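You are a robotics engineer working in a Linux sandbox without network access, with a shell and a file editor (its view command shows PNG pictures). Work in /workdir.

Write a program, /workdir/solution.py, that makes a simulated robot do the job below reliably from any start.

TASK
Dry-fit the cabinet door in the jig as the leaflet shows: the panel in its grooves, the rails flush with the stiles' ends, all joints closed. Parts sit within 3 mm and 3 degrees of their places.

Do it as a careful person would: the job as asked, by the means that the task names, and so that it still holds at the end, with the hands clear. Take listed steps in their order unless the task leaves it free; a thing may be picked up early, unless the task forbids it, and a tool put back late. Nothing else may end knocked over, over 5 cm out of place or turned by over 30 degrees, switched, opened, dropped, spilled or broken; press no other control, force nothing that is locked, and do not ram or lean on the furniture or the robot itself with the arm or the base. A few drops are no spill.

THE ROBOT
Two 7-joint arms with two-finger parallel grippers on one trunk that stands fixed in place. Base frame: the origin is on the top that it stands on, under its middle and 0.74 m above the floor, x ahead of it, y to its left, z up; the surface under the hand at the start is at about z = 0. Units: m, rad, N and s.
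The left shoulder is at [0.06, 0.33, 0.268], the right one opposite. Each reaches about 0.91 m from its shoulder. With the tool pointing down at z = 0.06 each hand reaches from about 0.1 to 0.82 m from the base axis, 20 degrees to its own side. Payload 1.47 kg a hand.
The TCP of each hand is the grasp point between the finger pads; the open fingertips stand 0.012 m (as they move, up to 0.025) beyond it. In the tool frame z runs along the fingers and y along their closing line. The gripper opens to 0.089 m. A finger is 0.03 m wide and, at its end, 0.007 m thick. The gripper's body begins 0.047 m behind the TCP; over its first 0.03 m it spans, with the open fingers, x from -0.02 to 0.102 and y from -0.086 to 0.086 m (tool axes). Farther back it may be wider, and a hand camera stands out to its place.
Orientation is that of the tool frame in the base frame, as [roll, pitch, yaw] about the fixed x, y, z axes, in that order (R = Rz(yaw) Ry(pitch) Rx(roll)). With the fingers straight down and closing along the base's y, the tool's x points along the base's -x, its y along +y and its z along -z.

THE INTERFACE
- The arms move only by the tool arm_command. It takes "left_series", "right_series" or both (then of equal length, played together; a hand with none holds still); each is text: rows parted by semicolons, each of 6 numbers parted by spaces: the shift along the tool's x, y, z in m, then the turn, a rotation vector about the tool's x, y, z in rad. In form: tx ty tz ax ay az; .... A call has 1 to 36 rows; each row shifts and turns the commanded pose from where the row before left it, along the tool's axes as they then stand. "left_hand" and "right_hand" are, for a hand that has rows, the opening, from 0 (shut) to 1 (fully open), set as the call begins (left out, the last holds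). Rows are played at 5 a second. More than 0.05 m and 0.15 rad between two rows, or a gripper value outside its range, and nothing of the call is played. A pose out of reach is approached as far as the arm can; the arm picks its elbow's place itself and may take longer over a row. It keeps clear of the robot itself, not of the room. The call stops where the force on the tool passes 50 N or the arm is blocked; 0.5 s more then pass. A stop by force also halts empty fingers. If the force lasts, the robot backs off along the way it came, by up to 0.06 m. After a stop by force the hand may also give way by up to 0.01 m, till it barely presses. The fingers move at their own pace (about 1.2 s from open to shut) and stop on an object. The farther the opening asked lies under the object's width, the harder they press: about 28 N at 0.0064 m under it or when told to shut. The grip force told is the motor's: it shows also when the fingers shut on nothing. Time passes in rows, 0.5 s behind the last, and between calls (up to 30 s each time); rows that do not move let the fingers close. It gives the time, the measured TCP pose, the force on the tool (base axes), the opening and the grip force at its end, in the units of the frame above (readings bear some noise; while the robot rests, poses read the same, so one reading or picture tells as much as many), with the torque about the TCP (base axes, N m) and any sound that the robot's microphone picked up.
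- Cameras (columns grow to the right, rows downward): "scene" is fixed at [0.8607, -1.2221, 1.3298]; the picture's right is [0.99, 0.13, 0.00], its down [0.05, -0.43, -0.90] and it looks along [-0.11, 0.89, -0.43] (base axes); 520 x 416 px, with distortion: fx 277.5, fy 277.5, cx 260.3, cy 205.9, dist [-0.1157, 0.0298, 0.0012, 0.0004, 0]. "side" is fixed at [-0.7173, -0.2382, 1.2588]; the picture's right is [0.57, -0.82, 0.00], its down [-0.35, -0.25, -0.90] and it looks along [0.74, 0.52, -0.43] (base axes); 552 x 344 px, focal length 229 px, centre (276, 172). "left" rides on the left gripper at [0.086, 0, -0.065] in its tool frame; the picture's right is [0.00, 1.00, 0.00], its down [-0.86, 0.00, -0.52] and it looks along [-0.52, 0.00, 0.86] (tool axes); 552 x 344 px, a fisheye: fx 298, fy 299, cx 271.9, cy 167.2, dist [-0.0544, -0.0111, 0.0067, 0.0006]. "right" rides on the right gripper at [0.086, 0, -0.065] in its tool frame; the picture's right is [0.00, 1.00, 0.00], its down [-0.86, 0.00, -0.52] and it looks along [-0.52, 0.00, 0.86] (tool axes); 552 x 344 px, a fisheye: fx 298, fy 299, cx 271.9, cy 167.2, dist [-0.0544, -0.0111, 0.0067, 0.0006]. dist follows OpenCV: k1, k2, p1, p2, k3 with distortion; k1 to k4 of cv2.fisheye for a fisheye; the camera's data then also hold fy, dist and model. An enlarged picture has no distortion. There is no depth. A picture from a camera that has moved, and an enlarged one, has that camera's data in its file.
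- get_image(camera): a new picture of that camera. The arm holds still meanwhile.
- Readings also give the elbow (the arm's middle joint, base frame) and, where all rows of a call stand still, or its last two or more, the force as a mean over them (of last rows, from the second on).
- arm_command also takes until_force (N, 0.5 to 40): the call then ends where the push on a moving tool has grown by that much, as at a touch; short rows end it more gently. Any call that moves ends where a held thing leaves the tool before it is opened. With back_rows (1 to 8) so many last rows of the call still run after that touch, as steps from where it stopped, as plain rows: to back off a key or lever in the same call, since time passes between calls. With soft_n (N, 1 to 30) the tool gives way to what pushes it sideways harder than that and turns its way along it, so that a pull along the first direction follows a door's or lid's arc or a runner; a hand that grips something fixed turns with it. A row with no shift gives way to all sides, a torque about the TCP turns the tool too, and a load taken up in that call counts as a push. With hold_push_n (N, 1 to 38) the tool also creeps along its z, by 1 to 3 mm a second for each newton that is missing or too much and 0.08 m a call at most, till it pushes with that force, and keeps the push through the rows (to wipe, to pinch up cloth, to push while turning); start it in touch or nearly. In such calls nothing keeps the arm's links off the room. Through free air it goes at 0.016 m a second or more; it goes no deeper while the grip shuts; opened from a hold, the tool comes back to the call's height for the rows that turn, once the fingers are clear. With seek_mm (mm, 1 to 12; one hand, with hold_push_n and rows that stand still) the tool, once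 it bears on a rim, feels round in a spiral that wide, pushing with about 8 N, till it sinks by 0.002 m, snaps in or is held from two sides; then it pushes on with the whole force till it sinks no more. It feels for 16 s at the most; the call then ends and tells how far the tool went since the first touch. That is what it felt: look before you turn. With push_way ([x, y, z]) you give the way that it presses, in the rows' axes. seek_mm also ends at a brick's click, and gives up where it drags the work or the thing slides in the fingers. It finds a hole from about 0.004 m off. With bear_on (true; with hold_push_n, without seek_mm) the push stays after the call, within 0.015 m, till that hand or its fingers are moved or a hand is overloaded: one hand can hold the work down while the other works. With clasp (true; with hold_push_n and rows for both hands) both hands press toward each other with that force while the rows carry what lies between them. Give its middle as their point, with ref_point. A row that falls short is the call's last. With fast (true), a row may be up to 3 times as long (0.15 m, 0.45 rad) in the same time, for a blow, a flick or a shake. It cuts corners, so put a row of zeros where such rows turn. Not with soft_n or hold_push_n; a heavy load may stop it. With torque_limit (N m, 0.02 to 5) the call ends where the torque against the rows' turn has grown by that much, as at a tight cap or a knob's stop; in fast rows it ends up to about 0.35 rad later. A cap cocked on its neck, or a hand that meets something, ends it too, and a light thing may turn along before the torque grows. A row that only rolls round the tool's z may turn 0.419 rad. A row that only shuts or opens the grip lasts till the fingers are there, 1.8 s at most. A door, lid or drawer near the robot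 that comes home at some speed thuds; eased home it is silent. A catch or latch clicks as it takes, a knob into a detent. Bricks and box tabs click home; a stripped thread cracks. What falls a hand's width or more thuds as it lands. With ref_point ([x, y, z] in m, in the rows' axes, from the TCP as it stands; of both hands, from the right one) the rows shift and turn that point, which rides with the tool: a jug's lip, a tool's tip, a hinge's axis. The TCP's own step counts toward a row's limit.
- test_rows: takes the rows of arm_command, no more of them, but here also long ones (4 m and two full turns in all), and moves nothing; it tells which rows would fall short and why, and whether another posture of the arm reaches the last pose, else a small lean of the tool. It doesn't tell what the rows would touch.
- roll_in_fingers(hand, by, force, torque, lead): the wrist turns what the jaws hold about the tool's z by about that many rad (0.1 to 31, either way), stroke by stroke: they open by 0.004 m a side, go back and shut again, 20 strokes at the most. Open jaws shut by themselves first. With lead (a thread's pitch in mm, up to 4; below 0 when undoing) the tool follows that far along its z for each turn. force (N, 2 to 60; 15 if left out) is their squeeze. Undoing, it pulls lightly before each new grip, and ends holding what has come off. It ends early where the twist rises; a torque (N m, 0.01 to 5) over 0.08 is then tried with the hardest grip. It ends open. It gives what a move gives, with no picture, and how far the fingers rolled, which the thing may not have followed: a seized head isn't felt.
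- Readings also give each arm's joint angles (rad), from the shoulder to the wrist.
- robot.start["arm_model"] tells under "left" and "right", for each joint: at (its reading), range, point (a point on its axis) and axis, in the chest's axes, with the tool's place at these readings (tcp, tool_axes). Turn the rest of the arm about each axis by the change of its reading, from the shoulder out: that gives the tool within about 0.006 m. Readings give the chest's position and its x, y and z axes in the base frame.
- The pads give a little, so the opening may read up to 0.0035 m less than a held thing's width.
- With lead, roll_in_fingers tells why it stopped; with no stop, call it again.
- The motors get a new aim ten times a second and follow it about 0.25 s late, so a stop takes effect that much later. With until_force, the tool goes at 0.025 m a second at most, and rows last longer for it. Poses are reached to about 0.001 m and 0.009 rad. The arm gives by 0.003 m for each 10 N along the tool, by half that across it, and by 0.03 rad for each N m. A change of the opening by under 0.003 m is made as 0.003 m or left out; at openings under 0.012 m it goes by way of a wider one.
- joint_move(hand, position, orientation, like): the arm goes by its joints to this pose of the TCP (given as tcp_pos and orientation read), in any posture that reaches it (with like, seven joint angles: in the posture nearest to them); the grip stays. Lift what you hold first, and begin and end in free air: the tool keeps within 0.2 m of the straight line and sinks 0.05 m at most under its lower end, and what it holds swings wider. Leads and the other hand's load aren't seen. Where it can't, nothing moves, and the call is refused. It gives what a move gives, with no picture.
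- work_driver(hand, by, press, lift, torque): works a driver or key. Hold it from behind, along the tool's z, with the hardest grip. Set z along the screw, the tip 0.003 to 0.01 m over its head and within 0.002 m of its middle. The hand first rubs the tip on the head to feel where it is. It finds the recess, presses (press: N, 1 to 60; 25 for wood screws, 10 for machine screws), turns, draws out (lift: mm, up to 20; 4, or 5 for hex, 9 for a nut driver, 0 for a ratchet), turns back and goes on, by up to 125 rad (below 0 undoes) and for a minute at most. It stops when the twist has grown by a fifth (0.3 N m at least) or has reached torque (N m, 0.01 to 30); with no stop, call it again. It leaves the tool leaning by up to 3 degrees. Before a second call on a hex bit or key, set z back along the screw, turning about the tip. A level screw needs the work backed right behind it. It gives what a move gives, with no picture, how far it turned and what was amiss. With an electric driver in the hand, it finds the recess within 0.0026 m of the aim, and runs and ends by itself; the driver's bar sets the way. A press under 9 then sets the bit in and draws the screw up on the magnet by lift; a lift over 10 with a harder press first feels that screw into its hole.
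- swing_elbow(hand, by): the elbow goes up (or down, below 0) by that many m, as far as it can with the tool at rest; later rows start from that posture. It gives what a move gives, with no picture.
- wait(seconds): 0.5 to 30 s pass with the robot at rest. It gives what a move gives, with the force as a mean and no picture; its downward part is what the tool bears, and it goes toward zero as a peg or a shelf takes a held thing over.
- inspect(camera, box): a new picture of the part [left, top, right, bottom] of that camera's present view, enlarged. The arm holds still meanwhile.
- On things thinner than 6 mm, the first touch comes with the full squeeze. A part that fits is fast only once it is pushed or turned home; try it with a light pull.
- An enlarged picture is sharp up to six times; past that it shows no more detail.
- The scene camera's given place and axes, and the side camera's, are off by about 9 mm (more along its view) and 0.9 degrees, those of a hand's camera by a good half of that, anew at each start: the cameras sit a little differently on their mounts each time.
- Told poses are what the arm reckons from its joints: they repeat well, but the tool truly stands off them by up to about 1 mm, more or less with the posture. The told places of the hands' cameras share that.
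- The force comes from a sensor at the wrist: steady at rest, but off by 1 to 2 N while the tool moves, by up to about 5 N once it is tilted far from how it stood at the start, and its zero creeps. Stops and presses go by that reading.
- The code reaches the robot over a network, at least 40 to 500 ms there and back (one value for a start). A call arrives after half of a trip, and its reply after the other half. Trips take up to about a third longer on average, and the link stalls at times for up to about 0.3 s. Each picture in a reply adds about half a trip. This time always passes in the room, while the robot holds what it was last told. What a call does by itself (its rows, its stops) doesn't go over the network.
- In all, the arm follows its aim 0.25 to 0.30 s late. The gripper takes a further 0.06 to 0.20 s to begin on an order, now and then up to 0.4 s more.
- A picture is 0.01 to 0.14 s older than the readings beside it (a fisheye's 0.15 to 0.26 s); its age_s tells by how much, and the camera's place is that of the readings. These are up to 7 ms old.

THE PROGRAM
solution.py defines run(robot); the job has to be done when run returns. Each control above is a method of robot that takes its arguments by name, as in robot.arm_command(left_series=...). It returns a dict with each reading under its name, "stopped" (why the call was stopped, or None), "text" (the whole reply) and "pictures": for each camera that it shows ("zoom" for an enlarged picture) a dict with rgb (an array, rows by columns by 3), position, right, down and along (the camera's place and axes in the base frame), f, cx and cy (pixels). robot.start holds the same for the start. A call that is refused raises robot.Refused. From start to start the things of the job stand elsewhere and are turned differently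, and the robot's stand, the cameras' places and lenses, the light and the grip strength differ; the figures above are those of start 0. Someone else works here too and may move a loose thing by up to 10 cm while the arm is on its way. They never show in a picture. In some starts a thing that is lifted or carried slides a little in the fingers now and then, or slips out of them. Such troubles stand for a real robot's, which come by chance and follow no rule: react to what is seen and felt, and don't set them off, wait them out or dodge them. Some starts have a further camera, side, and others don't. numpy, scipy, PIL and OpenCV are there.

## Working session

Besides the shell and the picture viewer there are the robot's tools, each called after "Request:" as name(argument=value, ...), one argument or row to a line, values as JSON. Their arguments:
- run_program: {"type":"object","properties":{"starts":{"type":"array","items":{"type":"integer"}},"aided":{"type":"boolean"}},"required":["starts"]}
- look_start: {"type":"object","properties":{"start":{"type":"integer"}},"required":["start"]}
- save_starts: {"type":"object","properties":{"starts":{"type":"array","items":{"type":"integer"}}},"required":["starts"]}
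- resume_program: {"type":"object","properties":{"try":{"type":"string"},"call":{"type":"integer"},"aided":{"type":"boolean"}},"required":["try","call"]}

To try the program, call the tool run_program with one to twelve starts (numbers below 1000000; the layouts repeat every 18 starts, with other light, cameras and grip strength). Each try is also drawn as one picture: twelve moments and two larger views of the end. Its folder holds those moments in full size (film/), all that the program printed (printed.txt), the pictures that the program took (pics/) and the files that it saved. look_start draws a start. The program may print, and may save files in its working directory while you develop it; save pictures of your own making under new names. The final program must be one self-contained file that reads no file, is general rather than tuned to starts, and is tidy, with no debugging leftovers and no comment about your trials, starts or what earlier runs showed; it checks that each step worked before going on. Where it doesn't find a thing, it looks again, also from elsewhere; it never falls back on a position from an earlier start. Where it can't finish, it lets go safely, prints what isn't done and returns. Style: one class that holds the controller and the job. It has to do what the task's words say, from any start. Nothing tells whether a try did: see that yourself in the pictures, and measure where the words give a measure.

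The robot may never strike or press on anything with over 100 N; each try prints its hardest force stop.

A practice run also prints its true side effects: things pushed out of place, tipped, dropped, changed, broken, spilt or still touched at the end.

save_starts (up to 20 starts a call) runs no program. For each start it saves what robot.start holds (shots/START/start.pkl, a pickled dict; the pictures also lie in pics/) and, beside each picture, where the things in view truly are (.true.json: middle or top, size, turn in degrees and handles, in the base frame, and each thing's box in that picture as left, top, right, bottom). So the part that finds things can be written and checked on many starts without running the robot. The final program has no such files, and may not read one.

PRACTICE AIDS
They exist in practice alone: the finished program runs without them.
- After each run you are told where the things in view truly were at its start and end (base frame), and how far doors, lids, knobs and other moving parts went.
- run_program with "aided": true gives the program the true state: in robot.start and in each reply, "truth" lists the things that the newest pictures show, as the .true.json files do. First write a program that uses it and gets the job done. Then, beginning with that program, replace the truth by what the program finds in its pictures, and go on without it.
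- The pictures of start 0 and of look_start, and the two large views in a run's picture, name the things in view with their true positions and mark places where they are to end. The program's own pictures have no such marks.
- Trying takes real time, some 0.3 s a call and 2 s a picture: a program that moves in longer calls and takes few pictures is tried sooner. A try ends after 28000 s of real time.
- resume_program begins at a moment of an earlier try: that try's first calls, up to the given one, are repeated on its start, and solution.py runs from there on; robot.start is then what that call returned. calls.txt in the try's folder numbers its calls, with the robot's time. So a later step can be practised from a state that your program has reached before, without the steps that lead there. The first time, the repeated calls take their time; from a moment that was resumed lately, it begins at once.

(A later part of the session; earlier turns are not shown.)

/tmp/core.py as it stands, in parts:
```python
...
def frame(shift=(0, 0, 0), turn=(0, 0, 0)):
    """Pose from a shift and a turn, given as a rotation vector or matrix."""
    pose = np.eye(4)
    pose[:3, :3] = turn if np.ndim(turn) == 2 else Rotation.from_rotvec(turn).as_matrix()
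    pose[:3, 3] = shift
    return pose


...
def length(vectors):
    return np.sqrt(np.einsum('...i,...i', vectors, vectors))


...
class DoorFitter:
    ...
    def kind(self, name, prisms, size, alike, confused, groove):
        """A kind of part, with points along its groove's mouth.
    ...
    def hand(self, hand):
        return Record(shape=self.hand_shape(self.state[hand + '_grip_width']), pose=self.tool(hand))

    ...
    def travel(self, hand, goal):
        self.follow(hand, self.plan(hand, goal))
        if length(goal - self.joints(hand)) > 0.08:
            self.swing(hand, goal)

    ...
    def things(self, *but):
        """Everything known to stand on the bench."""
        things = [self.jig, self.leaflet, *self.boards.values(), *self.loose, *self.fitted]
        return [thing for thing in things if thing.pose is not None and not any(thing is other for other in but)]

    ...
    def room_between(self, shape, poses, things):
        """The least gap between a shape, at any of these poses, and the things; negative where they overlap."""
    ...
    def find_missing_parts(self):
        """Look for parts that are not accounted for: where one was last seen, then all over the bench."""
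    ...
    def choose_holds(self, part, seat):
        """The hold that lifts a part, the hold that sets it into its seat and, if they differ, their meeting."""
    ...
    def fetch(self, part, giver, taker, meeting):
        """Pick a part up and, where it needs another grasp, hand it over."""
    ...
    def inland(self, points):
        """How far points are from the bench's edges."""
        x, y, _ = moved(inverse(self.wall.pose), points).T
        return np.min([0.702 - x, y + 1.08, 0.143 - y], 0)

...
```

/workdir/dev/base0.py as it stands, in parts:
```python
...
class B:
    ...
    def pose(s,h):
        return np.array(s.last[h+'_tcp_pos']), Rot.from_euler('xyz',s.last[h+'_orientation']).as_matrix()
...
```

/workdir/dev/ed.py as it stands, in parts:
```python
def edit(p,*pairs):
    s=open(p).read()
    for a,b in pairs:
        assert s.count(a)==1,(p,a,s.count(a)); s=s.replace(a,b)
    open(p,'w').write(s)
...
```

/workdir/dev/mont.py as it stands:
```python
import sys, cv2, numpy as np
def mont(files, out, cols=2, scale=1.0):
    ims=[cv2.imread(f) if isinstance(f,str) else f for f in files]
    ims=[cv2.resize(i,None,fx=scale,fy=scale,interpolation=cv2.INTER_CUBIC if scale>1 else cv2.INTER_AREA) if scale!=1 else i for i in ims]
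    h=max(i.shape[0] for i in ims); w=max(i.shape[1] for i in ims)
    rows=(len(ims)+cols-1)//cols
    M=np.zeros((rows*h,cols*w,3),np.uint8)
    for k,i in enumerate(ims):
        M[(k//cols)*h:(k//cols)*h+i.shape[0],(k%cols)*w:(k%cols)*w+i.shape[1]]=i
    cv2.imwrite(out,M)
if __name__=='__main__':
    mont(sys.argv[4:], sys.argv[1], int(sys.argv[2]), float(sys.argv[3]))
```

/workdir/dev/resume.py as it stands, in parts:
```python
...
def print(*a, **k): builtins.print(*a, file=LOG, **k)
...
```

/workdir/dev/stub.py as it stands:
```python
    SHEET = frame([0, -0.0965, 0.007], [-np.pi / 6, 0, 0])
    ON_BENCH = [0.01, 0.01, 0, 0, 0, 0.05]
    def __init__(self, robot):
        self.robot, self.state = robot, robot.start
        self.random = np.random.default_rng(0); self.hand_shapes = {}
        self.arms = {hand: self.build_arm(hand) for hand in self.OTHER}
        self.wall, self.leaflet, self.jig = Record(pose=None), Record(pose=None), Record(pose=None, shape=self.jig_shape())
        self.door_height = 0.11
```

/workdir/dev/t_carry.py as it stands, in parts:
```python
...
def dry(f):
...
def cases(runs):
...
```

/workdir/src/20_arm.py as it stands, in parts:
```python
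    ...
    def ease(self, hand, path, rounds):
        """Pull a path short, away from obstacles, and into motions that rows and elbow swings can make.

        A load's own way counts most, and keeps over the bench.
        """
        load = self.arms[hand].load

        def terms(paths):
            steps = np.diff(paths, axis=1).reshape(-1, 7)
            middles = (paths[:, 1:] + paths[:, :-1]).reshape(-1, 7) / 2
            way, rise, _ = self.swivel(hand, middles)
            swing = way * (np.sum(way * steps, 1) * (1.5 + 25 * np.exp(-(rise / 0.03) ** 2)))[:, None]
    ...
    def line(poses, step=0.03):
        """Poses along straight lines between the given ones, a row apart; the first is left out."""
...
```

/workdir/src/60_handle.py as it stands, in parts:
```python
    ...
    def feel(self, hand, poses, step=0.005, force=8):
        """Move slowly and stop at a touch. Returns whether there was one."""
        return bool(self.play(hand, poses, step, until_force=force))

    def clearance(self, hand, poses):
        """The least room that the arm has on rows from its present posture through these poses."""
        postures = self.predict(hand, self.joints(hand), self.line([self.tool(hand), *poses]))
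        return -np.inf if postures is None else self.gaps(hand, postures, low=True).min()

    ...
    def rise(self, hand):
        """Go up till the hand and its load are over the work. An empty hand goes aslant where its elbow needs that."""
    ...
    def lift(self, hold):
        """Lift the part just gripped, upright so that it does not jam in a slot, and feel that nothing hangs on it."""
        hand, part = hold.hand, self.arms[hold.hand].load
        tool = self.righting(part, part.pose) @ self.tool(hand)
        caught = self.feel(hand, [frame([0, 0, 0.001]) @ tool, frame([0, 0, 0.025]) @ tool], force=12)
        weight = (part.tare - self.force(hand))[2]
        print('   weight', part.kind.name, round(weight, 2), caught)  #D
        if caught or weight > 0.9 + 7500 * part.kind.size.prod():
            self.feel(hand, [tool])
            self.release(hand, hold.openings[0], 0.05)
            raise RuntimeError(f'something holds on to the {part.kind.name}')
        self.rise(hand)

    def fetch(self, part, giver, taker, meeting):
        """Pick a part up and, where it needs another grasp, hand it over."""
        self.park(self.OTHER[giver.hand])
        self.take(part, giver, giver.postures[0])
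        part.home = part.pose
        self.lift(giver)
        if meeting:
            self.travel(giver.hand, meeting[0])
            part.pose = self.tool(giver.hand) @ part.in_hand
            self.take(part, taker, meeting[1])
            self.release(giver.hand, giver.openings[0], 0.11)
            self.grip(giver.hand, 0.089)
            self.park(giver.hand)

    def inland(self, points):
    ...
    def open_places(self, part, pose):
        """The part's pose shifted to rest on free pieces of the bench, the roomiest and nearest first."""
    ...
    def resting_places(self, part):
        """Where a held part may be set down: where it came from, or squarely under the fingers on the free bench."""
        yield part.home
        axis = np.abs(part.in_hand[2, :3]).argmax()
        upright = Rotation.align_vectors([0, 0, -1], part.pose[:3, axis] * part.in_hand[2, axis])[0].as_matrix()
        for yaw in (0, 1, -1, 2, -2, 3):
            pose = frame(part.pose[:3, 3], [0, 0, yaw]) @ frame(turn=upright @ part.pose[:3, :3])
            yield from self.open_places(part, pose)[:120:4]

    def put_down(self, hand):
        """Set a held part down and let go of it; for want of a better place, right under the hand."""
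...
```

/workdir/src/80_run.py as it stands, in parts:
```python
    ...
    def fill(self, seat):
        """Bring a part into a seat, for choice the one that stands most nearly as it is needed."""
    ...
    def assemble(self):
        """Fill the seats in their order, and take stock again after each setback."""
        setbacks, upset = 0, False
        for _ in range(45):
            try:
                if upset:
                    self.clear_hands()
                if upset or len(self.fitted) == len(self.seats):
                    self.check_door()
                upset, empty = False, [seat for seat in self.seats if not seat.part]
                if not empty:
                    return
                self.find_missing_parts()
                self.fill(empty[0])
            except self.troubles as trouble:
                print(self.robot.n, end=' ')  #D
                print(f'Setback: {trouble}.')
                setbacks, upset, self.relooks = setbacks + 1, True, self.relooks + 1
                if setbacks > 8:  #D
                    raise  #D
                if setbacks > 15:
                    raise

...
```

```bash
cd /workdir && cat src/50_grasp.py && cat dev/t_carry.py
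```

```text
    # ------------------------------------------------------------------ choosing grasps

    def grasps(self, kind):
        """The ways to pinch a part, in its own frame: one list for each turn of the hand."""
        half, families = kind.size / 2, []
        pad = np.array(list(itertools.product(np.linspace(-0.013, 0.013, 7), [0], np.linspace(-0.033, -0.001, 17))))
        marks = [np.linspace(-h, h, 2 * round(h / np.clip(h / 4, 0.003, 0.02)) + 1) for h in half]
        for axis, angle, roll in itertools.product(np.flatnonzero(half < 0.04), np.arange(24) * np.pi / 12, (1, -1)):
            closing, width = np.eye(3)[axis], kind.size[axis]
            along = frame(turn=angle * closing)[:3, (axis + 1) % 3]
            turn, family = np.c_[np.cross(roll * closing, along), roll * closing, along], []
            for tip in itertools.product(*[[0] if k == axis else marks[k] for k in range(3)]):
                pose, touch = frame(tip - along * self.fingertip(width), turn), moved(frame(tip, turn), pad)
                touch = touch[np.all(np.abs(touch) < half, 1)]
                x, _, z = moved(inverse(pose), kind.shape.points[::3]).T
                if len(touch) > 0.16 * len(pad) and not np.any((z < -0.033) & (x > -0.04) & (x < 0.115)):
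                    family.append(Record(pose=pose, width=width, by_faces=axis == 1, touch=touch.mean(0),
                                         cost=2 * len(pad) / len(touch) + along @ tip))
            families += [family] if family else []
        return families

    def crowding(self, grasp, pose, things):
        """How closely the hand passes the things on its way to a grasp, at the opening that suits best."""
        way = np.array([pose @ grasp.pose @ frame([0, 0, -back]) for back in (0, 0.02, 0.045)])
        shut = [self.room_between(self.hand_shape(grasp.width), way[0], [thing]) for thing in things]
        best = np.inf, grasp.width
        for opening in np.minimum(grasp.width + np.array([0.026, 0.016, 0.008]), 0.089) if min(shut) > 0.001 else ():
            rooms = np.minimum(shut, [self.room_between(self.hand_shape(opening), way, [thing]) for thing in things])
            rooms = np.r_[rooms, (opening - grasp.width) / 2]
            cost = np.sum(np.maximum(0.008 - rooms, 0) ** 2) / 0.002 ** 2
            if rooms.min() > 0.001 and cost < best[0]:
                best = cost, opening
        return best

    def holds(self, part, poses, things, by_faces, by_ends=False):
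        """The ways in which a hand can come down to the part at each of these poses, the easiest first.

        A stile that is lifted by its end swings in the fingers, so that is the last resort.
        """
        holds, longest = [], np.inf if by_ends else 0.07 + 0.008 * self.relooks
        for family in part.kind.grasps:
            leans = np.array([np.arccos(np.clip(-(pose @ family[0].pose)[2, 2], -1, 1)) for pose in poses])
            if leans.max() > 0.9 or (by_faces and not family[0].by_faces):
                continue
            levers = length(np.array([grasp.touch for grasp in family]) @ poses[-1][:2, :3].T)
            costs = np.where(levers < longest, (levers / 0.025) ** 2, np.inf) + [grasp.cost for grasp in family]
            least, best = np.inf, None
            for k in np.argsort(costs):
                if costs[k] < least:
                    crowding, openings = zip(*(self.crowding(family[k], pose, things) for pose in poses))
                    if costs[k] + sum(crowding) < least:
                        least, best = costs[k] + sum(crowding), dict(grasp=family[k], openings=openings)
            for hand in self.arms if best else ():
                postures, efforts = zip(*(self.posture_for(hand, *self.way_down(part, pose, best['grasp']),
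                                                           other=self.arms[self.OTHER[hand]].rest) for pose in poses))
                if sum(efforts) < np.inf:
                    cost = least + 6 * leans @ leans + 0.5 * sum(efforts) + length(postures[0] - postures[-1])
                    holds.append(Record(hand=hand, postures=postures, cost=cost, **best))
        return sorted(holds, key=lambda hold: hold.cost)

    @staticmethod
    def righting(part, pose):
        """The turn about its foot that brings a part upright, if it leans a little at this pose."""
        across, lowest = pose[:3, 1], moved(pose, part.shape.corners)[:, 2].min()
        if abs(across[2]) > 0.25:
            return np.eye(4)
        up = unit([0, 0, 1] - across[2] * across)
        foot = pose[:3, 3] - up * (pose[2, 3] - lowest - 0.007)
        return frame(foot, np.cross(up, [0, 0, 1])) @ frame(-foot)

    def way_down(self, part, pose, grasp):
        """Tool poses: with the part lifted clear of all the work, the same with the part upright, and at this pose."""
        lowest = moved(pose, part.shape.corners)[:, 2].min()
        near_door = length(pose[:2, 3] - self.jig.pose[:2, 3]) < 0.25
        lifted = frame([0, 0, max((self.door_height if near_door else 0.11) + 0.035 - lowest, 0.03)])
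        return [move @ pose @ grasp.pose for move in (lifted, lifted @ self.righting(part, pose), np.eye(4))]

    def meeting(self, part, giver, taker):
        """The postures in which one hand offers a part and the other is about to take it: low, and not over the door."""
        grasps = {hold.hand: hold.grasp.pose for hold in (giver, taker)}
        facing = Rotation.align_vectors([0, 1, 0], grasps['right'][:3, 2] - grasps['left'][:3, 2])[0].as_matrix()
        places = np.array([[0.49, self.jig.pose[1, 3] + y, z]
                           for y in (0, 0.12, -0.12, 0.22, -0.22) for z in (0.2, 0.25, 0.3)])
        risks = 60 * places[:, 2] - 40 * np.minimum(self.distance(self.work_space()[1], places * [1, 1, 0]), 0.12)
        least, best, rest = np.inf, None, self.arms[taker.hand].rest
        self.arms[giver.hand].load = Record(shape=part.shape, in_hand=inverse(giver.grasp.pose))
        for k, yaw, roll in itertools.product(np.argsort(risks), (0, 0.5, -0.5), np.arange(12) * np.pi / 6):
            pose = frame(places[k], [0, 0, yaw]) @ frame(turn=[0, roll, 0]) @ frame(turn=facing)
            offer, tool = pose @ giver.grasp.pose, pose @ taker.grasp.pose
            if max(offer[2, 2], tool[2, 2]) > 0.2 or risks[k] + 4 > least:
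                continue
            posture, cost = self.posture_for(giver.hand, offer, other=rest)
            cost += risks[k] + (0 if posture is None else length(posture - giver.postures[0]))
            if cost < least and self.room_between(self.hand_shape(0.05), tool, self.things()) > 0.03:
                retreat = self.predict(giver.hand, posture, self.line([offer, offer @ frame([0, 0, -0.11])]))
                if (retreat is None or retreat[-1, 3] < self.LOW[3]
                        or self.gaps(giver.hand, retreat, other=rest).min() < 0.012):
                    continue
                before, effort = self.posture_for(taker.hand, tool @ frame([0, 0, -0.12]), tool, other=posture)
                cost += effort + (0 if before is None else length(before - taker.postures[-1]))
                if cost < least:
                    least, best = cost, (posture, before)
        self.arms[giver.hand].load = None
        return best

    def choose_holds(self, part, seat):
        """The hold that lifts a part, the hold that sets it into its seat and, if they differ, their meeting."""
        def ranked(*first):
            holds = [Record(goal=seat.pose @ turn, **vars(hold)) for turn in part.kind.alike
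                     for hold in self.holds(part, [*first, seat.pose @ turn], things, True)]
            return sorted(holds, key=lambda hold: hold.cost)

        things = [self.bench, *self.things(part)]
        plans = [(hold.cost, hold, hold) for hold in ranked(part.pose)[:1]]
        takers = ranked() if not plans or plans[0][0] > 30 else []
        for hand in self.arms:
            for taker in [hold for hold in takers if hold.hand == hand][:4]:
                in_the_way = Record(shape=self.hand_shape(taker.openings[0]), pose=part.pose @ taker.grasp.pose)
                givers = [hold for hold in self.holds(part, [part.pose], [in_the_way, *things], False) if hold.hand != hand]
                plans += [(giver.cost + taker.cost + 15, giver, taker) for giver in givers[:2]]
        for _, giver, taker in sorted(plans, key=lambda plan: plan[0]):
            meeting = None if giver is taker else self.meeting(part, giver, taker)
            if giver is taker or meeting:
                return giver, taker, meeting
        return None, None, None
from off import *
import core
from fake import Fake
from builtins import print
def dry(f):
    k=Fake(14,core); k.f=f; k.st=dict(f.state); f.robot=k; f.sight=lambda *a:None; f.check_grips=lambda:None; k.carry=[]
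    f.force=lambda h:np.zeros(3)
    put=k.put
    def put2(h,q):
        if f.arms[h].load: k.carry.append((f.forward(h,q)[0][0]@f.arms[h].load.in_hand)[:3,3])
        return put(h,q)
    k.put=put2
    def grip(h,o): k.st=f.state=dict(k.st); f.state[h+'_grip_width']=o or f.want
    f.grip=grip; take=f.take
    def take2(part,hold,p): f.want=hold.grasp.width; take(part,hold,p); k.first=getattr(k,'first',k.calls+k.swings)
    f.take=take2; core.print=lambda *a,**k:None; core.mm=mm
    return k
def cases(runs):
    for r in runs:
        P=pickle.load(open(f'runs/{r}/pics.pkl','rb'))
        for i,c in enumerate(P):
            if c['stack'][-3:]==['fetch','take','sight'] and 'examine' in P[i-1]['stack']:
                f=fitter(); f.state=P[i-1]['state']; unsnap(f,c['snap'])
                seat=[s for s in f.seats if not s.part][0]; tcp=np.array(P[i+1]['state'][c['hand']+'_tcp_pos'])
                part=min([p for p in f.loose if p.kind is seat.kind],key=lambda p:length(p.pose[:3,3]-tcp))
                tr=f.travel; f.travel=lambda *a:None
                for h in f.arms: f.arms[h].rest=None; f.park(h)
                f.travel=tr
                yield r,i,f,part,seat
if __name__=='__main__':
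  for r,i,f,part,seat in cases(sys.argv[1:]):
    k=dry(f); t=time.time(); at=part.pose
    try:
        g,h,m=f.choose_holds(part,seat)
        f.fetch(part,g,h,m); f.travel(h.hand,h.postures[-1]); C=np.array(k.carry)
        print(r[4:],i,seat.kind.name,show(g,at),m and h.hand[0] or '-',f'calls {k.calls+k.swings-k.first} rows {len(C)} len {length(np.diff(C,axis=0)).sum():.2f}',np.round(C.min(0)[:2],2),np.round(C.max(0),2),f'{time.time()-t:.0f}s',flush=True)
    except Exception as e: print(r,i,'FAIL',repr(e))
```

```bash
cd /workdir && cat > dev/t_carry2.py <<'E'
from t_carry import *
tot=[]
for r,i,f,part,seat in cases(sys.argv[1:]):
    if part.pose[0,3]<0.55 and seat.kind is not f.rail: continue
    k=dry(f); t=time.time(); at=part.pose
    try:
        g,h,m=f.choose_holds(part,seat)
        f.fetch(part,g,h,m); f.travel(h.hand,h.postures[-1]); C=np.array(k.carry)
        risk=np.exp(-(f.inland(C)/(0.45*C[:,2]+0.01))**1.5); tot.append(risk.mean())
        print(r[9:],i,seat.kind.name,at[:2,3].round(2),m and 'HO' or '--',f'goal x {h.goal[0,3]:.2f} calls {k.calls+k.swings-k.first} rows {len(C)} len {length(np.diff(C,axis=0)).sum():.2f} risk {risk.mean():.3f} {risk.max():.2f}',np.round(C.min(0)[:2],2),np.round(C.max(0),2),f'{time.time()-t:.0f}s',flush=True)
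    except Exception as e: print(r,i,'FAIL',repr(e))
print('mean risk',np.mean(tot))
E
cat dev/py; head -30 dev/off.py; (timeout 560 dev/py dev/t_carry2.py 045_start312 045_start313 045_start316 045_start317 045_start318 > /tmp/old1.txt 2>&1 &  timeout 560 dev/py dev/t_carry2.py 045_start320 045_start323 049_start333 049_start339 047_start329 > /tmp/old2.txt 2>&1; wait); cat /tmp/old1.txt /tmp/old2.txt
```

```text
#!/bin/sh
OMP_NUM_THREADS=1 OPENBLAS_NUM_THREADS=1 PYTHONPATH=/workdir/dev:$PYTHONPATH exec python3 "$@"
import sys,types,glob,pickle,time,os; sys.path.insert(0,'/workdir/dev')
import numpy as np, cv2
from mont import mont
np.set_printoptions(precision=4,suppress=True,linewidth=200)
files=sorted(glob.glob('/workdir/src/*.py')); src=''.join(open(f).read() for f in files)
if '__init__' not in src: src+=open('/workdir/dev/stub.py').read()
open(f'/tmp/core{os.getpid()}','w').write(src); os.replace(f'/tmp/core{os.getpid()}','/tmp/core.py'); sys.path.insert(0,'/tmp'); from core import *
def fitter(n=14): return DoorFitter(Record(Refused=KeyError,start=pickle.load(open(f'/workdir/shots/{n}/start.pkl','rb'))))
def load(run,f=None):
    f=f or fitter(); V=[]
    for c in pickle.load(open(f'/workdir/runs/{run}/pics.pkl','rb')):
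        if c is None: V.append(None); continue
        if 'state' in c: f.state=c['state']
        else:
            f.state=dict(f.state)
            for h,q in c['q'].items():
                T=f.forward(h,q)[0][0]; f.state.update({h+'_joint angles':q,h+'_tcp_pos':T[:3,3],h+'_orientation':Rotation.from_matrix(T[:3,:3]).as_euler('xyz')})
        v=f.make_view(c['hand'],c); v.rgb=c['rgb']; v.c=c; V.append(v)
    return f,V
def draw(f,v,things,scale=1.5):
    im=cv2.resize(v.rgb[:,:,::-1],None,fx=scale,fy=scale,interpolation=cv2.INTER_CUBIC)
    for t in things:
        X=moved(t.pose,t.shape.points)
        for p in (f.pixels(v,X[f.visible(v,X,things)])+.5)*scale-.5: cv2.circle(im,(int(p[0]*16),int(p[1]*16)),14,(255,0,0),-1,cv2.LINE_AA,4)
    return im
def calib(f,V,hand='right'):
    f.jig.pose=f.find_steel_plate(V); f.adjust([f.jig],V,[(f.jig,f.ON_BENCH),(f.arms[hand].mount,[.006,.006,.012,.012,.012,.012])],(20,16,16,12,12,8,8,6,4,3,2,2))
def ray(f,v,u,w):
    C=f.camera(v); return C[:3,3],unit(C[:3,:3]@np.r_[(np.array([u,w])-v.centre)/v.focal,1])
def tri(R):
numpy/_core/fromnumeric.py:3860: RuntimeWarning: Mean of empty slice.
  return _methods._mean(a, axis=axis, dtype=dtype,
numpy/_core/_methods.py:144: RuntimeWarning: invalid value encountered in scalar divide
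  ret = ret.dtype.type(ret / rcount)
mean risk nan
numpy/_core/fromnumeric.py:3860: RuntimeWarning: Mean of empty slice.
  return _methods._mean(a, axis=axis, dtype=dtype,
numpy/_core/_methods.py:144: RuntimeWarning: invalid value encountered in scalar divide
  ret = ret.dtype.type(ret / rcount)
mean risk nan
```

```bash
cd /workdir && sed -i "s/if c\['stack'\]\[-3:\]==\['fetch','take','sight'\] and/if c['stack'][-1]=='sight' and 'fetch' in c['stack'] and/" dev/t_carry.py && cat > /tmp/j.sh <<'E'
cd /workdir
timeout 570 dev/py dev/t_carry2.py 045_start312 045_start313 045_start316 045_start317 045_start318 > /tmp/${1}1.txt 2>&1 &
sleep 3
timeout 570 dev/py dev/t_carry2.py 045_start320 045_start323 049_start333 049_start339 047_start329 > /tmp/${1}2.txt 2>&1
wait; cat /tmp/${1}1.txt /tmp/${1}2.txt
E
sh /tmp/j.sh old
```

```text
312 45 rail [0.61 0.28] HO goal x 0.37 calls 13 rows 102 len 0.48 risk 0.121 0.39 [0.37 0.09] [0.61 0.28 0.25] 25s
312 62 rail [0.36 0.34] -- goal x 0.52 calls 7 rows 140 len 0.56 risk 0.048 0.15 [ 0.36 -0.02] [0.52 0.34 0.27] 8s
313 39 rail [0.6  0.24] -- goal x 0.39 calls 4 rows 58 len 0.51 risk 0.125 0.35 [ 0.39 -0.05] [0.6  0.24 0.22] 1s
313 54 rail [0.49 0.42] HO goal x 0.57 calls 26 rows 153 len 0.67 risk 0.083 0.32 [ 0.49 -0.07] [0.57 0.42 0.26] 25s
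316 35 rail [0.36 0.28] -- goal x 0.51 calls 5 rows 81 len 0.41 risk 0.018 0.06 [0.36 0.11] [0.51 0.28 0.24] 6s
316 50 rail [0.5  0.46] -- goal x 0.59 calls 21 rows 115 len 0.69 risk 0.207 0.46 [ 0.5  -0.05] [0.6  0.46 0.29] 6s
317 39 rail [0.5  0.47] HO goal x 0.51 calls 18 rows 117 len 0.49 risk 0.050 0.08 [0.49 0.15] [0.51 0.47 0.22] 22s
317 56 rail [0.6  0.21] HO goal x 0.59 calls 15 rows 129 len 0.75 risk 0.169 0.41 [ 0.49 -0.15] [0.6  0.21 0.26] 24s
318 39 rail [0.57 0.22] -- goal x 0.43 calls 10 rows 81 len 0.42 risk 0.072 0.18 [ 0.43 -0.01] [0.57 0.22 0.22] 2s
318 54 rail [0.6  0.53] HO goal x 0.62 calls 16 rows 148 len 1.20 risk 0.176 0.56 [ 0.49 -0.24] [0.62 0.53 0.26] 26s
mean risk 0.10688740262451597
320 35 rail [0.37 0.41] -- goal x 0.41 calls 37 rows 250 len 0.49 risk 0.011 0.02 [0.36 0.11] [0.41 0.41 0.25] 13s
320 50 rail [0.47 0.24] HO goal x 0.50 calls 36 rows 205 len 0.56 risk 0.047 0.13 [ 0.46 -0.05] [0.5  0.25 0.27] 26s
323 39 rail [0.51 0.49] -- goal x 0.56 calls 5 rows 65 len 0.63 risk 0.097 0.22 [0.51 0.01] [0.56 0.49 0.22] 1s
323 54 rail [0.63 0.34] -- goal x 0.38 calls 4 rows 54 len 0.58 risk 0.230 0.53 [ 0.38 -0.02] [0.63 0.34 0.24] 2s
333 28 stile [ 0.55 -0.15] -- goal x 0.48 calls 4 rows 51 len 0.43 risk 0.051 0.13 [ 0.48 -0.15] [0.55 0.12 0.2 ] 3s
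333 39 rail [0.53 0.49] -- goal x 0.57 calls 15 rows 116 len 0.54 risk 0.147 0.25 [0.53 0.11] [0.57 0.49 0.22] 3s
333 122 rail [0.36 0.28] HO goal x 0.57 calls 16 rows 182 len 0.79 risk 0.036 0.20 [ 0.36 -0.1 ] [0.57 0.28 0.22] 23s
339 41 rail [0.63 0.39] -- goal x 0.57 calls 7 rows 121 len 0.45 risk 0.314 0.47 [0.57 0.13] [0.63 0.39 0.24] 4s
339 86 rail [0.47 0.43] HO goal x 0.58 calls 27 rows 207 len 0.50 risk 0.065 0.23 [0.46 0.13] [0.58 0.43 0.22] 24s
329 51 rail [0.61 0.45] -- goal x 0.53 calls 6 rows 88 len 0.54 risk 0.230 0.39 [0.53 0.06] [0.61 0.45 0.22] 3s
329 66 rail [0.59 0.34] -- goal x 0.37 calls 22 rows 90 len 0.56 risk 0.092 0.26 [ 0.37 -0.02] [0.59 0.34 0.25] 3s
mean risk 0.12007703183649351
```

```bash
cd /workdir && diff -r backup/src_049 src; cat dev/ed.py; grep -n "inland\|brink" src/*.py; grep -n "def hand(\|def hand_shape" -A8 src/*.py | head -50
```

```text
def edit(p,*pairs):
    s=open(p).read()
    for a,b in pairs:
        assert s.count(a)==1,(p,a,s.count(a)); s=s.replace(a,b)
    open(p,'w').write(s)
def between(p,a,b,new):
    s=open(p).read(); i=s.index(a); j=s.index(b,i) if b else len(s); open(p,'w').write(s[:i]+new+s[j:])
src/20_arm.py:270:                brink = np.maximum(0.12 - self.inland(places[:, 1:].reshape(-1, 3)), 0)
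src/20_arm.py:271:                strain = np.c_[strain, 25 * np.diff(places, axis=1).reshape(-1, 3), 8 * brink]
src/60_handle.py:133:    def inland(self, points):
src/60_handle.py:141:        shifts = spots[self.inland(spots) > 0.09] - [*pose[:2, 3], moved(pose, part.shape.corners)[:, 2].min()]
src/60_handle.py:305:                + 30 * np.maximum(0.4 - poses[:, 0, 3], 0) + 1000 * (self.inland(poses[:, :3, 3]) < 0.04))
src/60_handle.py:374:        goals = goals[(self.inland(goals[:, :3, 3]) > 0.085) & (goals[:, 0, 3] > 0.35)]
src/60_handle.py:403:            if (self.inland(goal[None, :3, 3]) > 0.08 and self.slides_freely(part, [part.pose, goal])
src/60_handle.py:449:            if (self.inland(moved(edge, np.array([[0, 0, self.SPAN]])))[0] > 0.02
src/10_shape.py:118:    def hand_shape(self, opening):
src/10_shape.py-119-        """Fingers, their links, the gripper's body and the camera, in the tool frame."""
src/10_shape.py-120-        key = round(opening * 500)
src/10_shape.py-121-        if key not in self.hand_shapes:
src/10_shape.py-122-            tip = 1000 * self.fingertip(opening)
src/10_shape.py-123-            finger = np.array([(0, 0), (7, 0), (33, -56), (33, -68), (0, -68)]) + [key, tip]
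src/10_shape.py-124-            prisms = [self.prism(finger * [a, 1], 0, -15.5, 15.5) for a in (1, -1)]
src/10_shape.py-125-            prisms += [self.block(-20, 20, -key / 2 - 64, key / 2 + 64, -90, -45),
src/10_shape.py-126-                       self.block(-40, 40, -52, 52, -200, -77), self.block(40, 103, -20, 20, -120, -46),
--
src/10_shape.py:131:    def hand(self, hand):
src/10_shape.py-132-        return Record(shape=self.hand_shape(self.state[hand + '_grip_width']), pose=self.tool(hand))
src/10_shape.py-133-
```

```bash
cd /workdir && cat > /tmp/e.py <<'E'
from ed import edit
edit('src/20_arm.py',
 ("brink = np.maximum(0.12 - self.inland(","brink = np.maximum(0.2 - self.inland("),
 ("reshape(-1, 3), 8 * brink]","reshape(-1, 3), 16 * brink]"),
 ("A load's own way counts most, and keeps over the bench.","A load's own way counts most, and keeps well in from the bench's edges."))
edit('src/60_handle.py',
 ("""            raise RuntimeError(f'something holds on to the {part.kind.name}')
        self.rise(hand)
""","""            raise RuntimeError(f'something holds on to the {part.kind.name}')
        self.draw_inland(hand)
        self.rise(hand)

    def draw_inland(self, hand):
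        \"\"\"Take a part just lifted near the bench's front edge up aslant, so that a fall would leave it on the bench.\"\"\"
        part, now = self.arms[hand].load, self.hand(hand)
        for back in (0.11, 0.08, 0.05):
            way = [frame([-inward, 0, up]) @ now.pose for inward, up in ((0, 0.015), (back, 0.09), (back, 0.14))]
            poses = np.array(self.line(way, 0.015))
            if (part.pose[0, 3] - back > self.wall.pose[0, 3] + 0.47 and self.clearance(hand, way) > 0.025
                    and self.room_between(now.shape, poses, self.things()) > 0.018
                    and self.room_between(part.shape, poses @ part.in_hand, self.things()) > 0.018):
                print('   inland', back)  #D
                self.feel(hand, way[:2])
                return
"""),
 ("""        \"\"\"Where a held part may be set down: where it came from, or squarely under the fingers on the free bench.\"\"\"
        yield part.home
""","""        \"\"\"Where a held part may be set down: where it came from, or squarely under the fingers on the free bench.\"\"\"
        if self.inland(part.home[None, :3, 3])[0] > 0.13:
            yield part.home
"""),
 ("""            yield from self.open_places(part, pose)[:120:4]
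""","""            yield from self.open_places(part, pose)[:120:4]
        yield part.home
"""))
E
dev/py /tmp/e.py && cat > /tmp/j.sh <<'E'
cd /workdir
timeout 570 dev/py dev/t_carry2.py 045_start312 045_start313 045_start316 045_start317 045_start318 > /tmp/${1}1.txt 2>&1 &
sleep 3
timeout 570 dev/py dev/t_carry2.py 045_start320 045_start323 049_start333 049_start339 047_start329 > /tmp/${1}2.txt 2>&1
wait; cat /tmp/${1}1.txt /tmp/${1}2.txt
E
sh /tmp/j.sh new
```

```text
312 45 rail [0.61 0.28] HO goal x 0.37 calls 14 rows 119 len 0.48 risk 0.071 0.16 [0.37 0.09] [0.61 0.28 0.25] 23s
312 62 rail [0.36 0.34] -- goal x 0.52 calls 7 rows 121 len 0.57 risk 0.041 0.15 [ 0.36 -0.02] [0.52 0.34 0.27] 5s
313 39 rail [0.6  0.24] -- goal x 0.39 calls 5 rows 60 len 0.51 risk 0.029 0.06 [ 0.39 -0.05] [0.6  0.24 0.21] 1s
313 54 rail [0.49 0.42] HO goal x 0.57 calls 26 rows 152 len 0.69 risk 0.066 0.32 [ 0.49 -0.07] [0.57 0.42 0.26] 24s
316 35 rail [0.36 0.28] -- goal x 0.51 calls 5 rows 81 len 0.41 risk 0.018 0.06 [0.36 0.11] [0.51 0.28 0.24] 6s
316 50 rail [0.5  0.46] -- goal x 0.59 calls 21 rows 119 len 0.74 risk 0.106 0.42 [ 0.48 -0.05] [0.59 0.46 0.3 ] 6s
317 39 rail [0.5  0.47] HO goal x 0.51 calls 18 rows 119 len 0.49 risk 0.049 0.08 [0.49 0.15] [0.51 0.47 0.22] 20s
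317 56 rail [0.6  0.21] HO goal x 0.59 calls 15 rows 137 len 0.81 risk 0.104 0.41 [ 0.49 -0.15] [0.6  0.21 0.25] 22s
318 39 rail [0.57 0.22] -- goal x 0.43 calls 10 rows 83 len 0.42 risk 0.060 0.18 [ 0.43 -0.01] [0.57 0.22 0.22] 2s
318 54 rail [0.6  0.53] HO goal x 0.62 calls 18 rows 175 len 1.27 risk 0.090 0.56 [ 0.49 -0.24] [0.62 0.53 0.26] 23s
mean risk 0.06334344502508397
320 35 rail [0.37 0.41] -- goal x 0.41 calls 37 rows 249 len 0.49 risk 0.011 0.02 [0.36 0.11] [0.41 0.41 0.25] 12s
320 50 rail [0.47 0.24] HO goal x 0.50 calls 36 rows 202 len 0.56 risk 0.047 0.13 [ 0.46 -0.05] [0.5  0.25 0.26] 25s
323 39 rail [0.51 0.49] -- goal x 0.56 calls 5 rows 65 len 0.65 risk 0.061 0.19 [0.5  0.01] [0.56 0.49 0.22] 1s
323 54 rail [0.63 0.34] -- goal x 0.38 calls 5 rows 57 len 0.58 risk 0.093 0.18 [ 0.38 -0.02] [0.63 0.34 0.24] 2s
333 28 stile [ 0.55 -0.15] -- goal x 0.48 calls 5 rows 64 len 0.46 risk 0.016 0.04 [ 0.47 -0.15] [0.55 0.12 0.2 ] 3s
333 39 rail [0.53 0.49] -- goal x 0.57 calls 17 rows 137 len 0.59 risk 0.061 0.20 [0.48 0.11] [0.57 0.49 0.22] 3s
333 122 rail [0.36 0.28] HO goal x 0.57 calls 15 rows 162 len 0.80 risk 0.025 0.20 [ 0.36 -0.1 ] [0.57 0.28 0.22] 19s
339 41 rail [0.63 0.39] -- goal x 0.57 calls 9 rows 152 len 0.53 risk 0.089 0.22 [0.5  0.13] [0.63 0.39 0.23] 3s
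339 86 rail [0.47 0.43] HO goal x 0.58 calls 26 rows 201 len 0.52 risk 0.044 0.22 [0.46 0.13] [0.58 0.43 0.22] 21s
329 51 rail [0.61 0.45] -- goal x 0.53 calls 6 rows 98 len 0.58 risk 0.073 0.10 [0.5  0.06] [0.61 0.45 0.22] 3s
329 66 rail [0.59 0.34] -- goal x 0.37 calls 27 rows 108 len 0.56 risk 0.027 0.06 [ 0.37 -0.02] [0.59 0.34 0.25] 3s
mean risk 0.04965171030746684
```

```bash
cd /workdir && for d in runs/03[2-9]* runs/04*; do f=$d/log.txt; [ -f $f ] || f=$d/printed.txt; n=$(grep -c "Setback: no .* can be grasped" $f 2>/dev/null); [ "${n:-0}" -gt 0 ] && echo $d $n $(grep -c "dry-fitted" $f) $(grep -c "Giving up" $f); done; grep -n "def change_of_view" -A8 src/*.py; cat src/00_head.py | sed -n 1,82p
```

```text
runs/033_start101 8 0 1
runs/039_start202 4 0 0
runs/039_start203 2 0 0
runs/039_start204 3 0 0
runs/039_start207 2 0 0
runs/039_start208 1 0 0
runs/039_start214 3 0 0
runs/040_start202 2 0 0
runs/041_start202 1 1 0
runs/047_start329 7 0 1
runs/049_start333 5 0 1
runs/049_start339 7 0 0
src/30_look.py:36:    def change_of_view(self):
src/30_look.py-37-        """A turn about the vertical, so that each new look after a failure is from somewhere else."""
src/30_look.py-38-        return frame(turn=[0, 0, 0.55 * np.sin(1.9 * self.relooks)])[:3, :3]
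src/30_look.py-39-
src/30_look.py-40-    def views_of(self, hand, target, offsets, half_angle=0.5, upright=False):
src/30_look.py-41-        """Pictures of a point from about these offsets, as far as the hand gets there."""
src/30_look.py-42-        views, spreads = [], np.array([0, 0.1, 0.1, 0.15, 0.15, 0.2, 0.2, 0.25, 0.3, 0.3, 0.4, 0.4])
src/30_look.py-43-        for offset in np.array(offsets) @ self.change_of_view():
src/30_look.py-44-            near = offset + self.random.normal(0, length(offset), (12, 3)) * [1, 1, 0.4] * spreads[:, None]
"""Dry-fit a cabinet door upright in its jig: bottom stile, two rails, panel, top stile.

Poses are 4 x 4 matrices in the base frame. Lengths are in m; shapes are drawn up in mm.
"""
import itertools
from functools import partial
from types import SimpleNamespace as Record

import cv2
import numpy as np
from scipy.spatial import ConvexHull
from scipy.spatial.distance import cdist
from scipy.spatial.transform import Rotation


def frame(shift=(0, 0, 0), turn=(0, 0, 0)):
    """Pose from a shift and a turn, given as a rotation vector or matrix."""
    pose = np.eye(4)
    pose[:3, :3] = turn if np.ndim(turn) == 2 else Rotation.from_rotvec(turn).as_matrix()
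    pose[:3, 3] = shift
    return pose


def motion(pose):
    """Shift and rotation vector of a pose, or of a stack of poses."""
    turn = Rotation.from_matrix(pose[..., :3, :3]).as_rotvec()
    return np.concatenate([pose[..., :3, 3], turn], -1)


def moved(pose, points):
    """Points carried by a pose, or by each of a stack of poses."""
    return points @ np.swapaxes(pose[..., :3, :3], -1, -2) + pose[..., None, :3, 3]


def length(vectors):
    return np.sqrt(np.einsum('...i,...i', vectors, vectors))


def unit(vectors):
    return vectors / (length(vectors)[..., None] + 1e-12)


inverse = np.linalg.inv


class DoorFitter:
    OTHER = {'left': 'right', 'right': 'left'}
    DOWN = np.diag([-1.0, 1, -1])
    SHEET = frame([0, -0.0965, 0.007], [-np.pi / 6, 0, 0])
    SPAN = 0.094  # the panel, from one long edge to the other
    # How far a fit may shift and turn a thing, a camera on its mount, or the camera for one view.
    ON_BENCH = np.array([0.01, 0.01, 0, 0, 0, 0.05])
    LOOSE = np.array([0.005, 0.005, 0.005, 0.1, 0.1, 0.1])
    AT_HAND = np.array([0.001, 0.001, 0.001, 0.001, 0.001, 0.001])
    IN_GRIP = np.array([0.004, 0.0005, 0.004, 0.004, 0.08, 0.004])
    ON_MOUNT = np.array([0.006, 0.006, 0.012, 0.012, 0.012, 0.012])
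    IN_VIEW = np.array([0.0015, 0.0015, 0.0015, 0.005, 0.005, 0.005])

    def __init__(self, robot):
        self.robot, self.state = robot, robot.start
        self.troubles = RuntimeError, ValueError, robot.Refused
        self.random = np.random.default_rng(0)
        self.hand_shapes, self.at_rest, self.relooks, self.bench_views = {}, None, 0, []
        self.arms = {hand: self.build_arm(hand) for hand in self.OTHER}
        self.jig = Record(name='jig', shape=self.jig_shape(), pose=None)
        self.wall = Record(name='rod over the left arm', shape=self.room_shape(), pose=None)
        self.leaflet = Record(name='leaflet', shape=self.leaflet_shape(), pose=None)
        self.bench = Record(shape=self.shape([self.block(0, 800, -700, 800, -50, 0)], 0.5), pose=np.eye(4))
        self.door_height, self.last_seen = 0.11, None
        self.boards = {hand: Record(kind=Record(name='board'), shape=shape, pose=None, home=None)
                       for hand, shape in zip(('right', 'left'), self.board_shapes())}
        self.stile, self.rail, self.panel = self.part_kinds()
        self.loose, self.fitted = [], []
        # The parts' places in the leaflet's order, and the heights over them at which a part is lined up.
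        seats = [('bottom stile', self.stile, frame([0, 0, 0.0485]), [0.095]),
                 ('first rail', self.rail, frame([0.0918, 0, 0.115]), [0.048, 0.014]),
                 ('second rail', self.rail, frame([-0.0918, 0, 0.115], [0, 0, np.pi]), [0.048, 0.014]),
                 ('panel', self.panel, frame([0, 0, 0.114]), [0.099]),
                 ('top stile', self.stile, frame([0, 0, 0.1815], [np.pi, 0, 0]), [0.015])]
        self.seats = [Record(name=name, kind=kind, in_jig=pose, stages=stages, part=None)
                      for name, kind, pose, stages in seats]
```

```bash
cd /workdir && cat > /tmp/e.py <<'E'
from ed import edit
edit('src/80_run.py',
 ("""                self.find_missing_parts()
                self.fill(empty[0])
""","""                self.find_missing_parts()
                if not any(part.kind is empty[0].kind for part in self.loose):
                    setbacks, self.loose = setbacks + 3, []
                    raise RuntimeError(f'the {empty[0].name} is nowhere to be seen')
                self.fill(empty[0])
"""))
E
dev/py /tmp/e.py && dev/build main && cp -r src backup/src_050 && tail -22 dev/main.py; du -sh runs; df -h /workdir | tail -1
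```

```text
import builtins, io, traceback
LOG = io.StringIO()
def print(*a, **k): builtins.print(*a, file=LOG, **k)
def run(robot):
    w = Watch(robot); f = w.f = DoorFitter(w)
    try: f.run()
    except AssertionError: print('!! call limit')
    except Exception: print('!!', traceback.format_exc().replace('\n', '\n!! '))
    w.save(); open('log.txt', 'w').write(LOG.getvalue())
    pickle.dump(dict(snap=snap(f), state=w.last), open('end.pkl', 'wb'))
    shown = 0
    for l in LOG.getvalue().split('\n'):
        if any(k in l for k in ('!!', 'Setback', 'Giving', 'fitted', 'drag ', 'tidied', 'nudged')) and 'held thing' not in l:
            shown += 'leant' in l
            if shown < 5 or 'leant' not in l: builtins.print(l[:130 if '!!' in l else 85])
14G	runs
/dev/vda        252G   16G   67G  19% /
```

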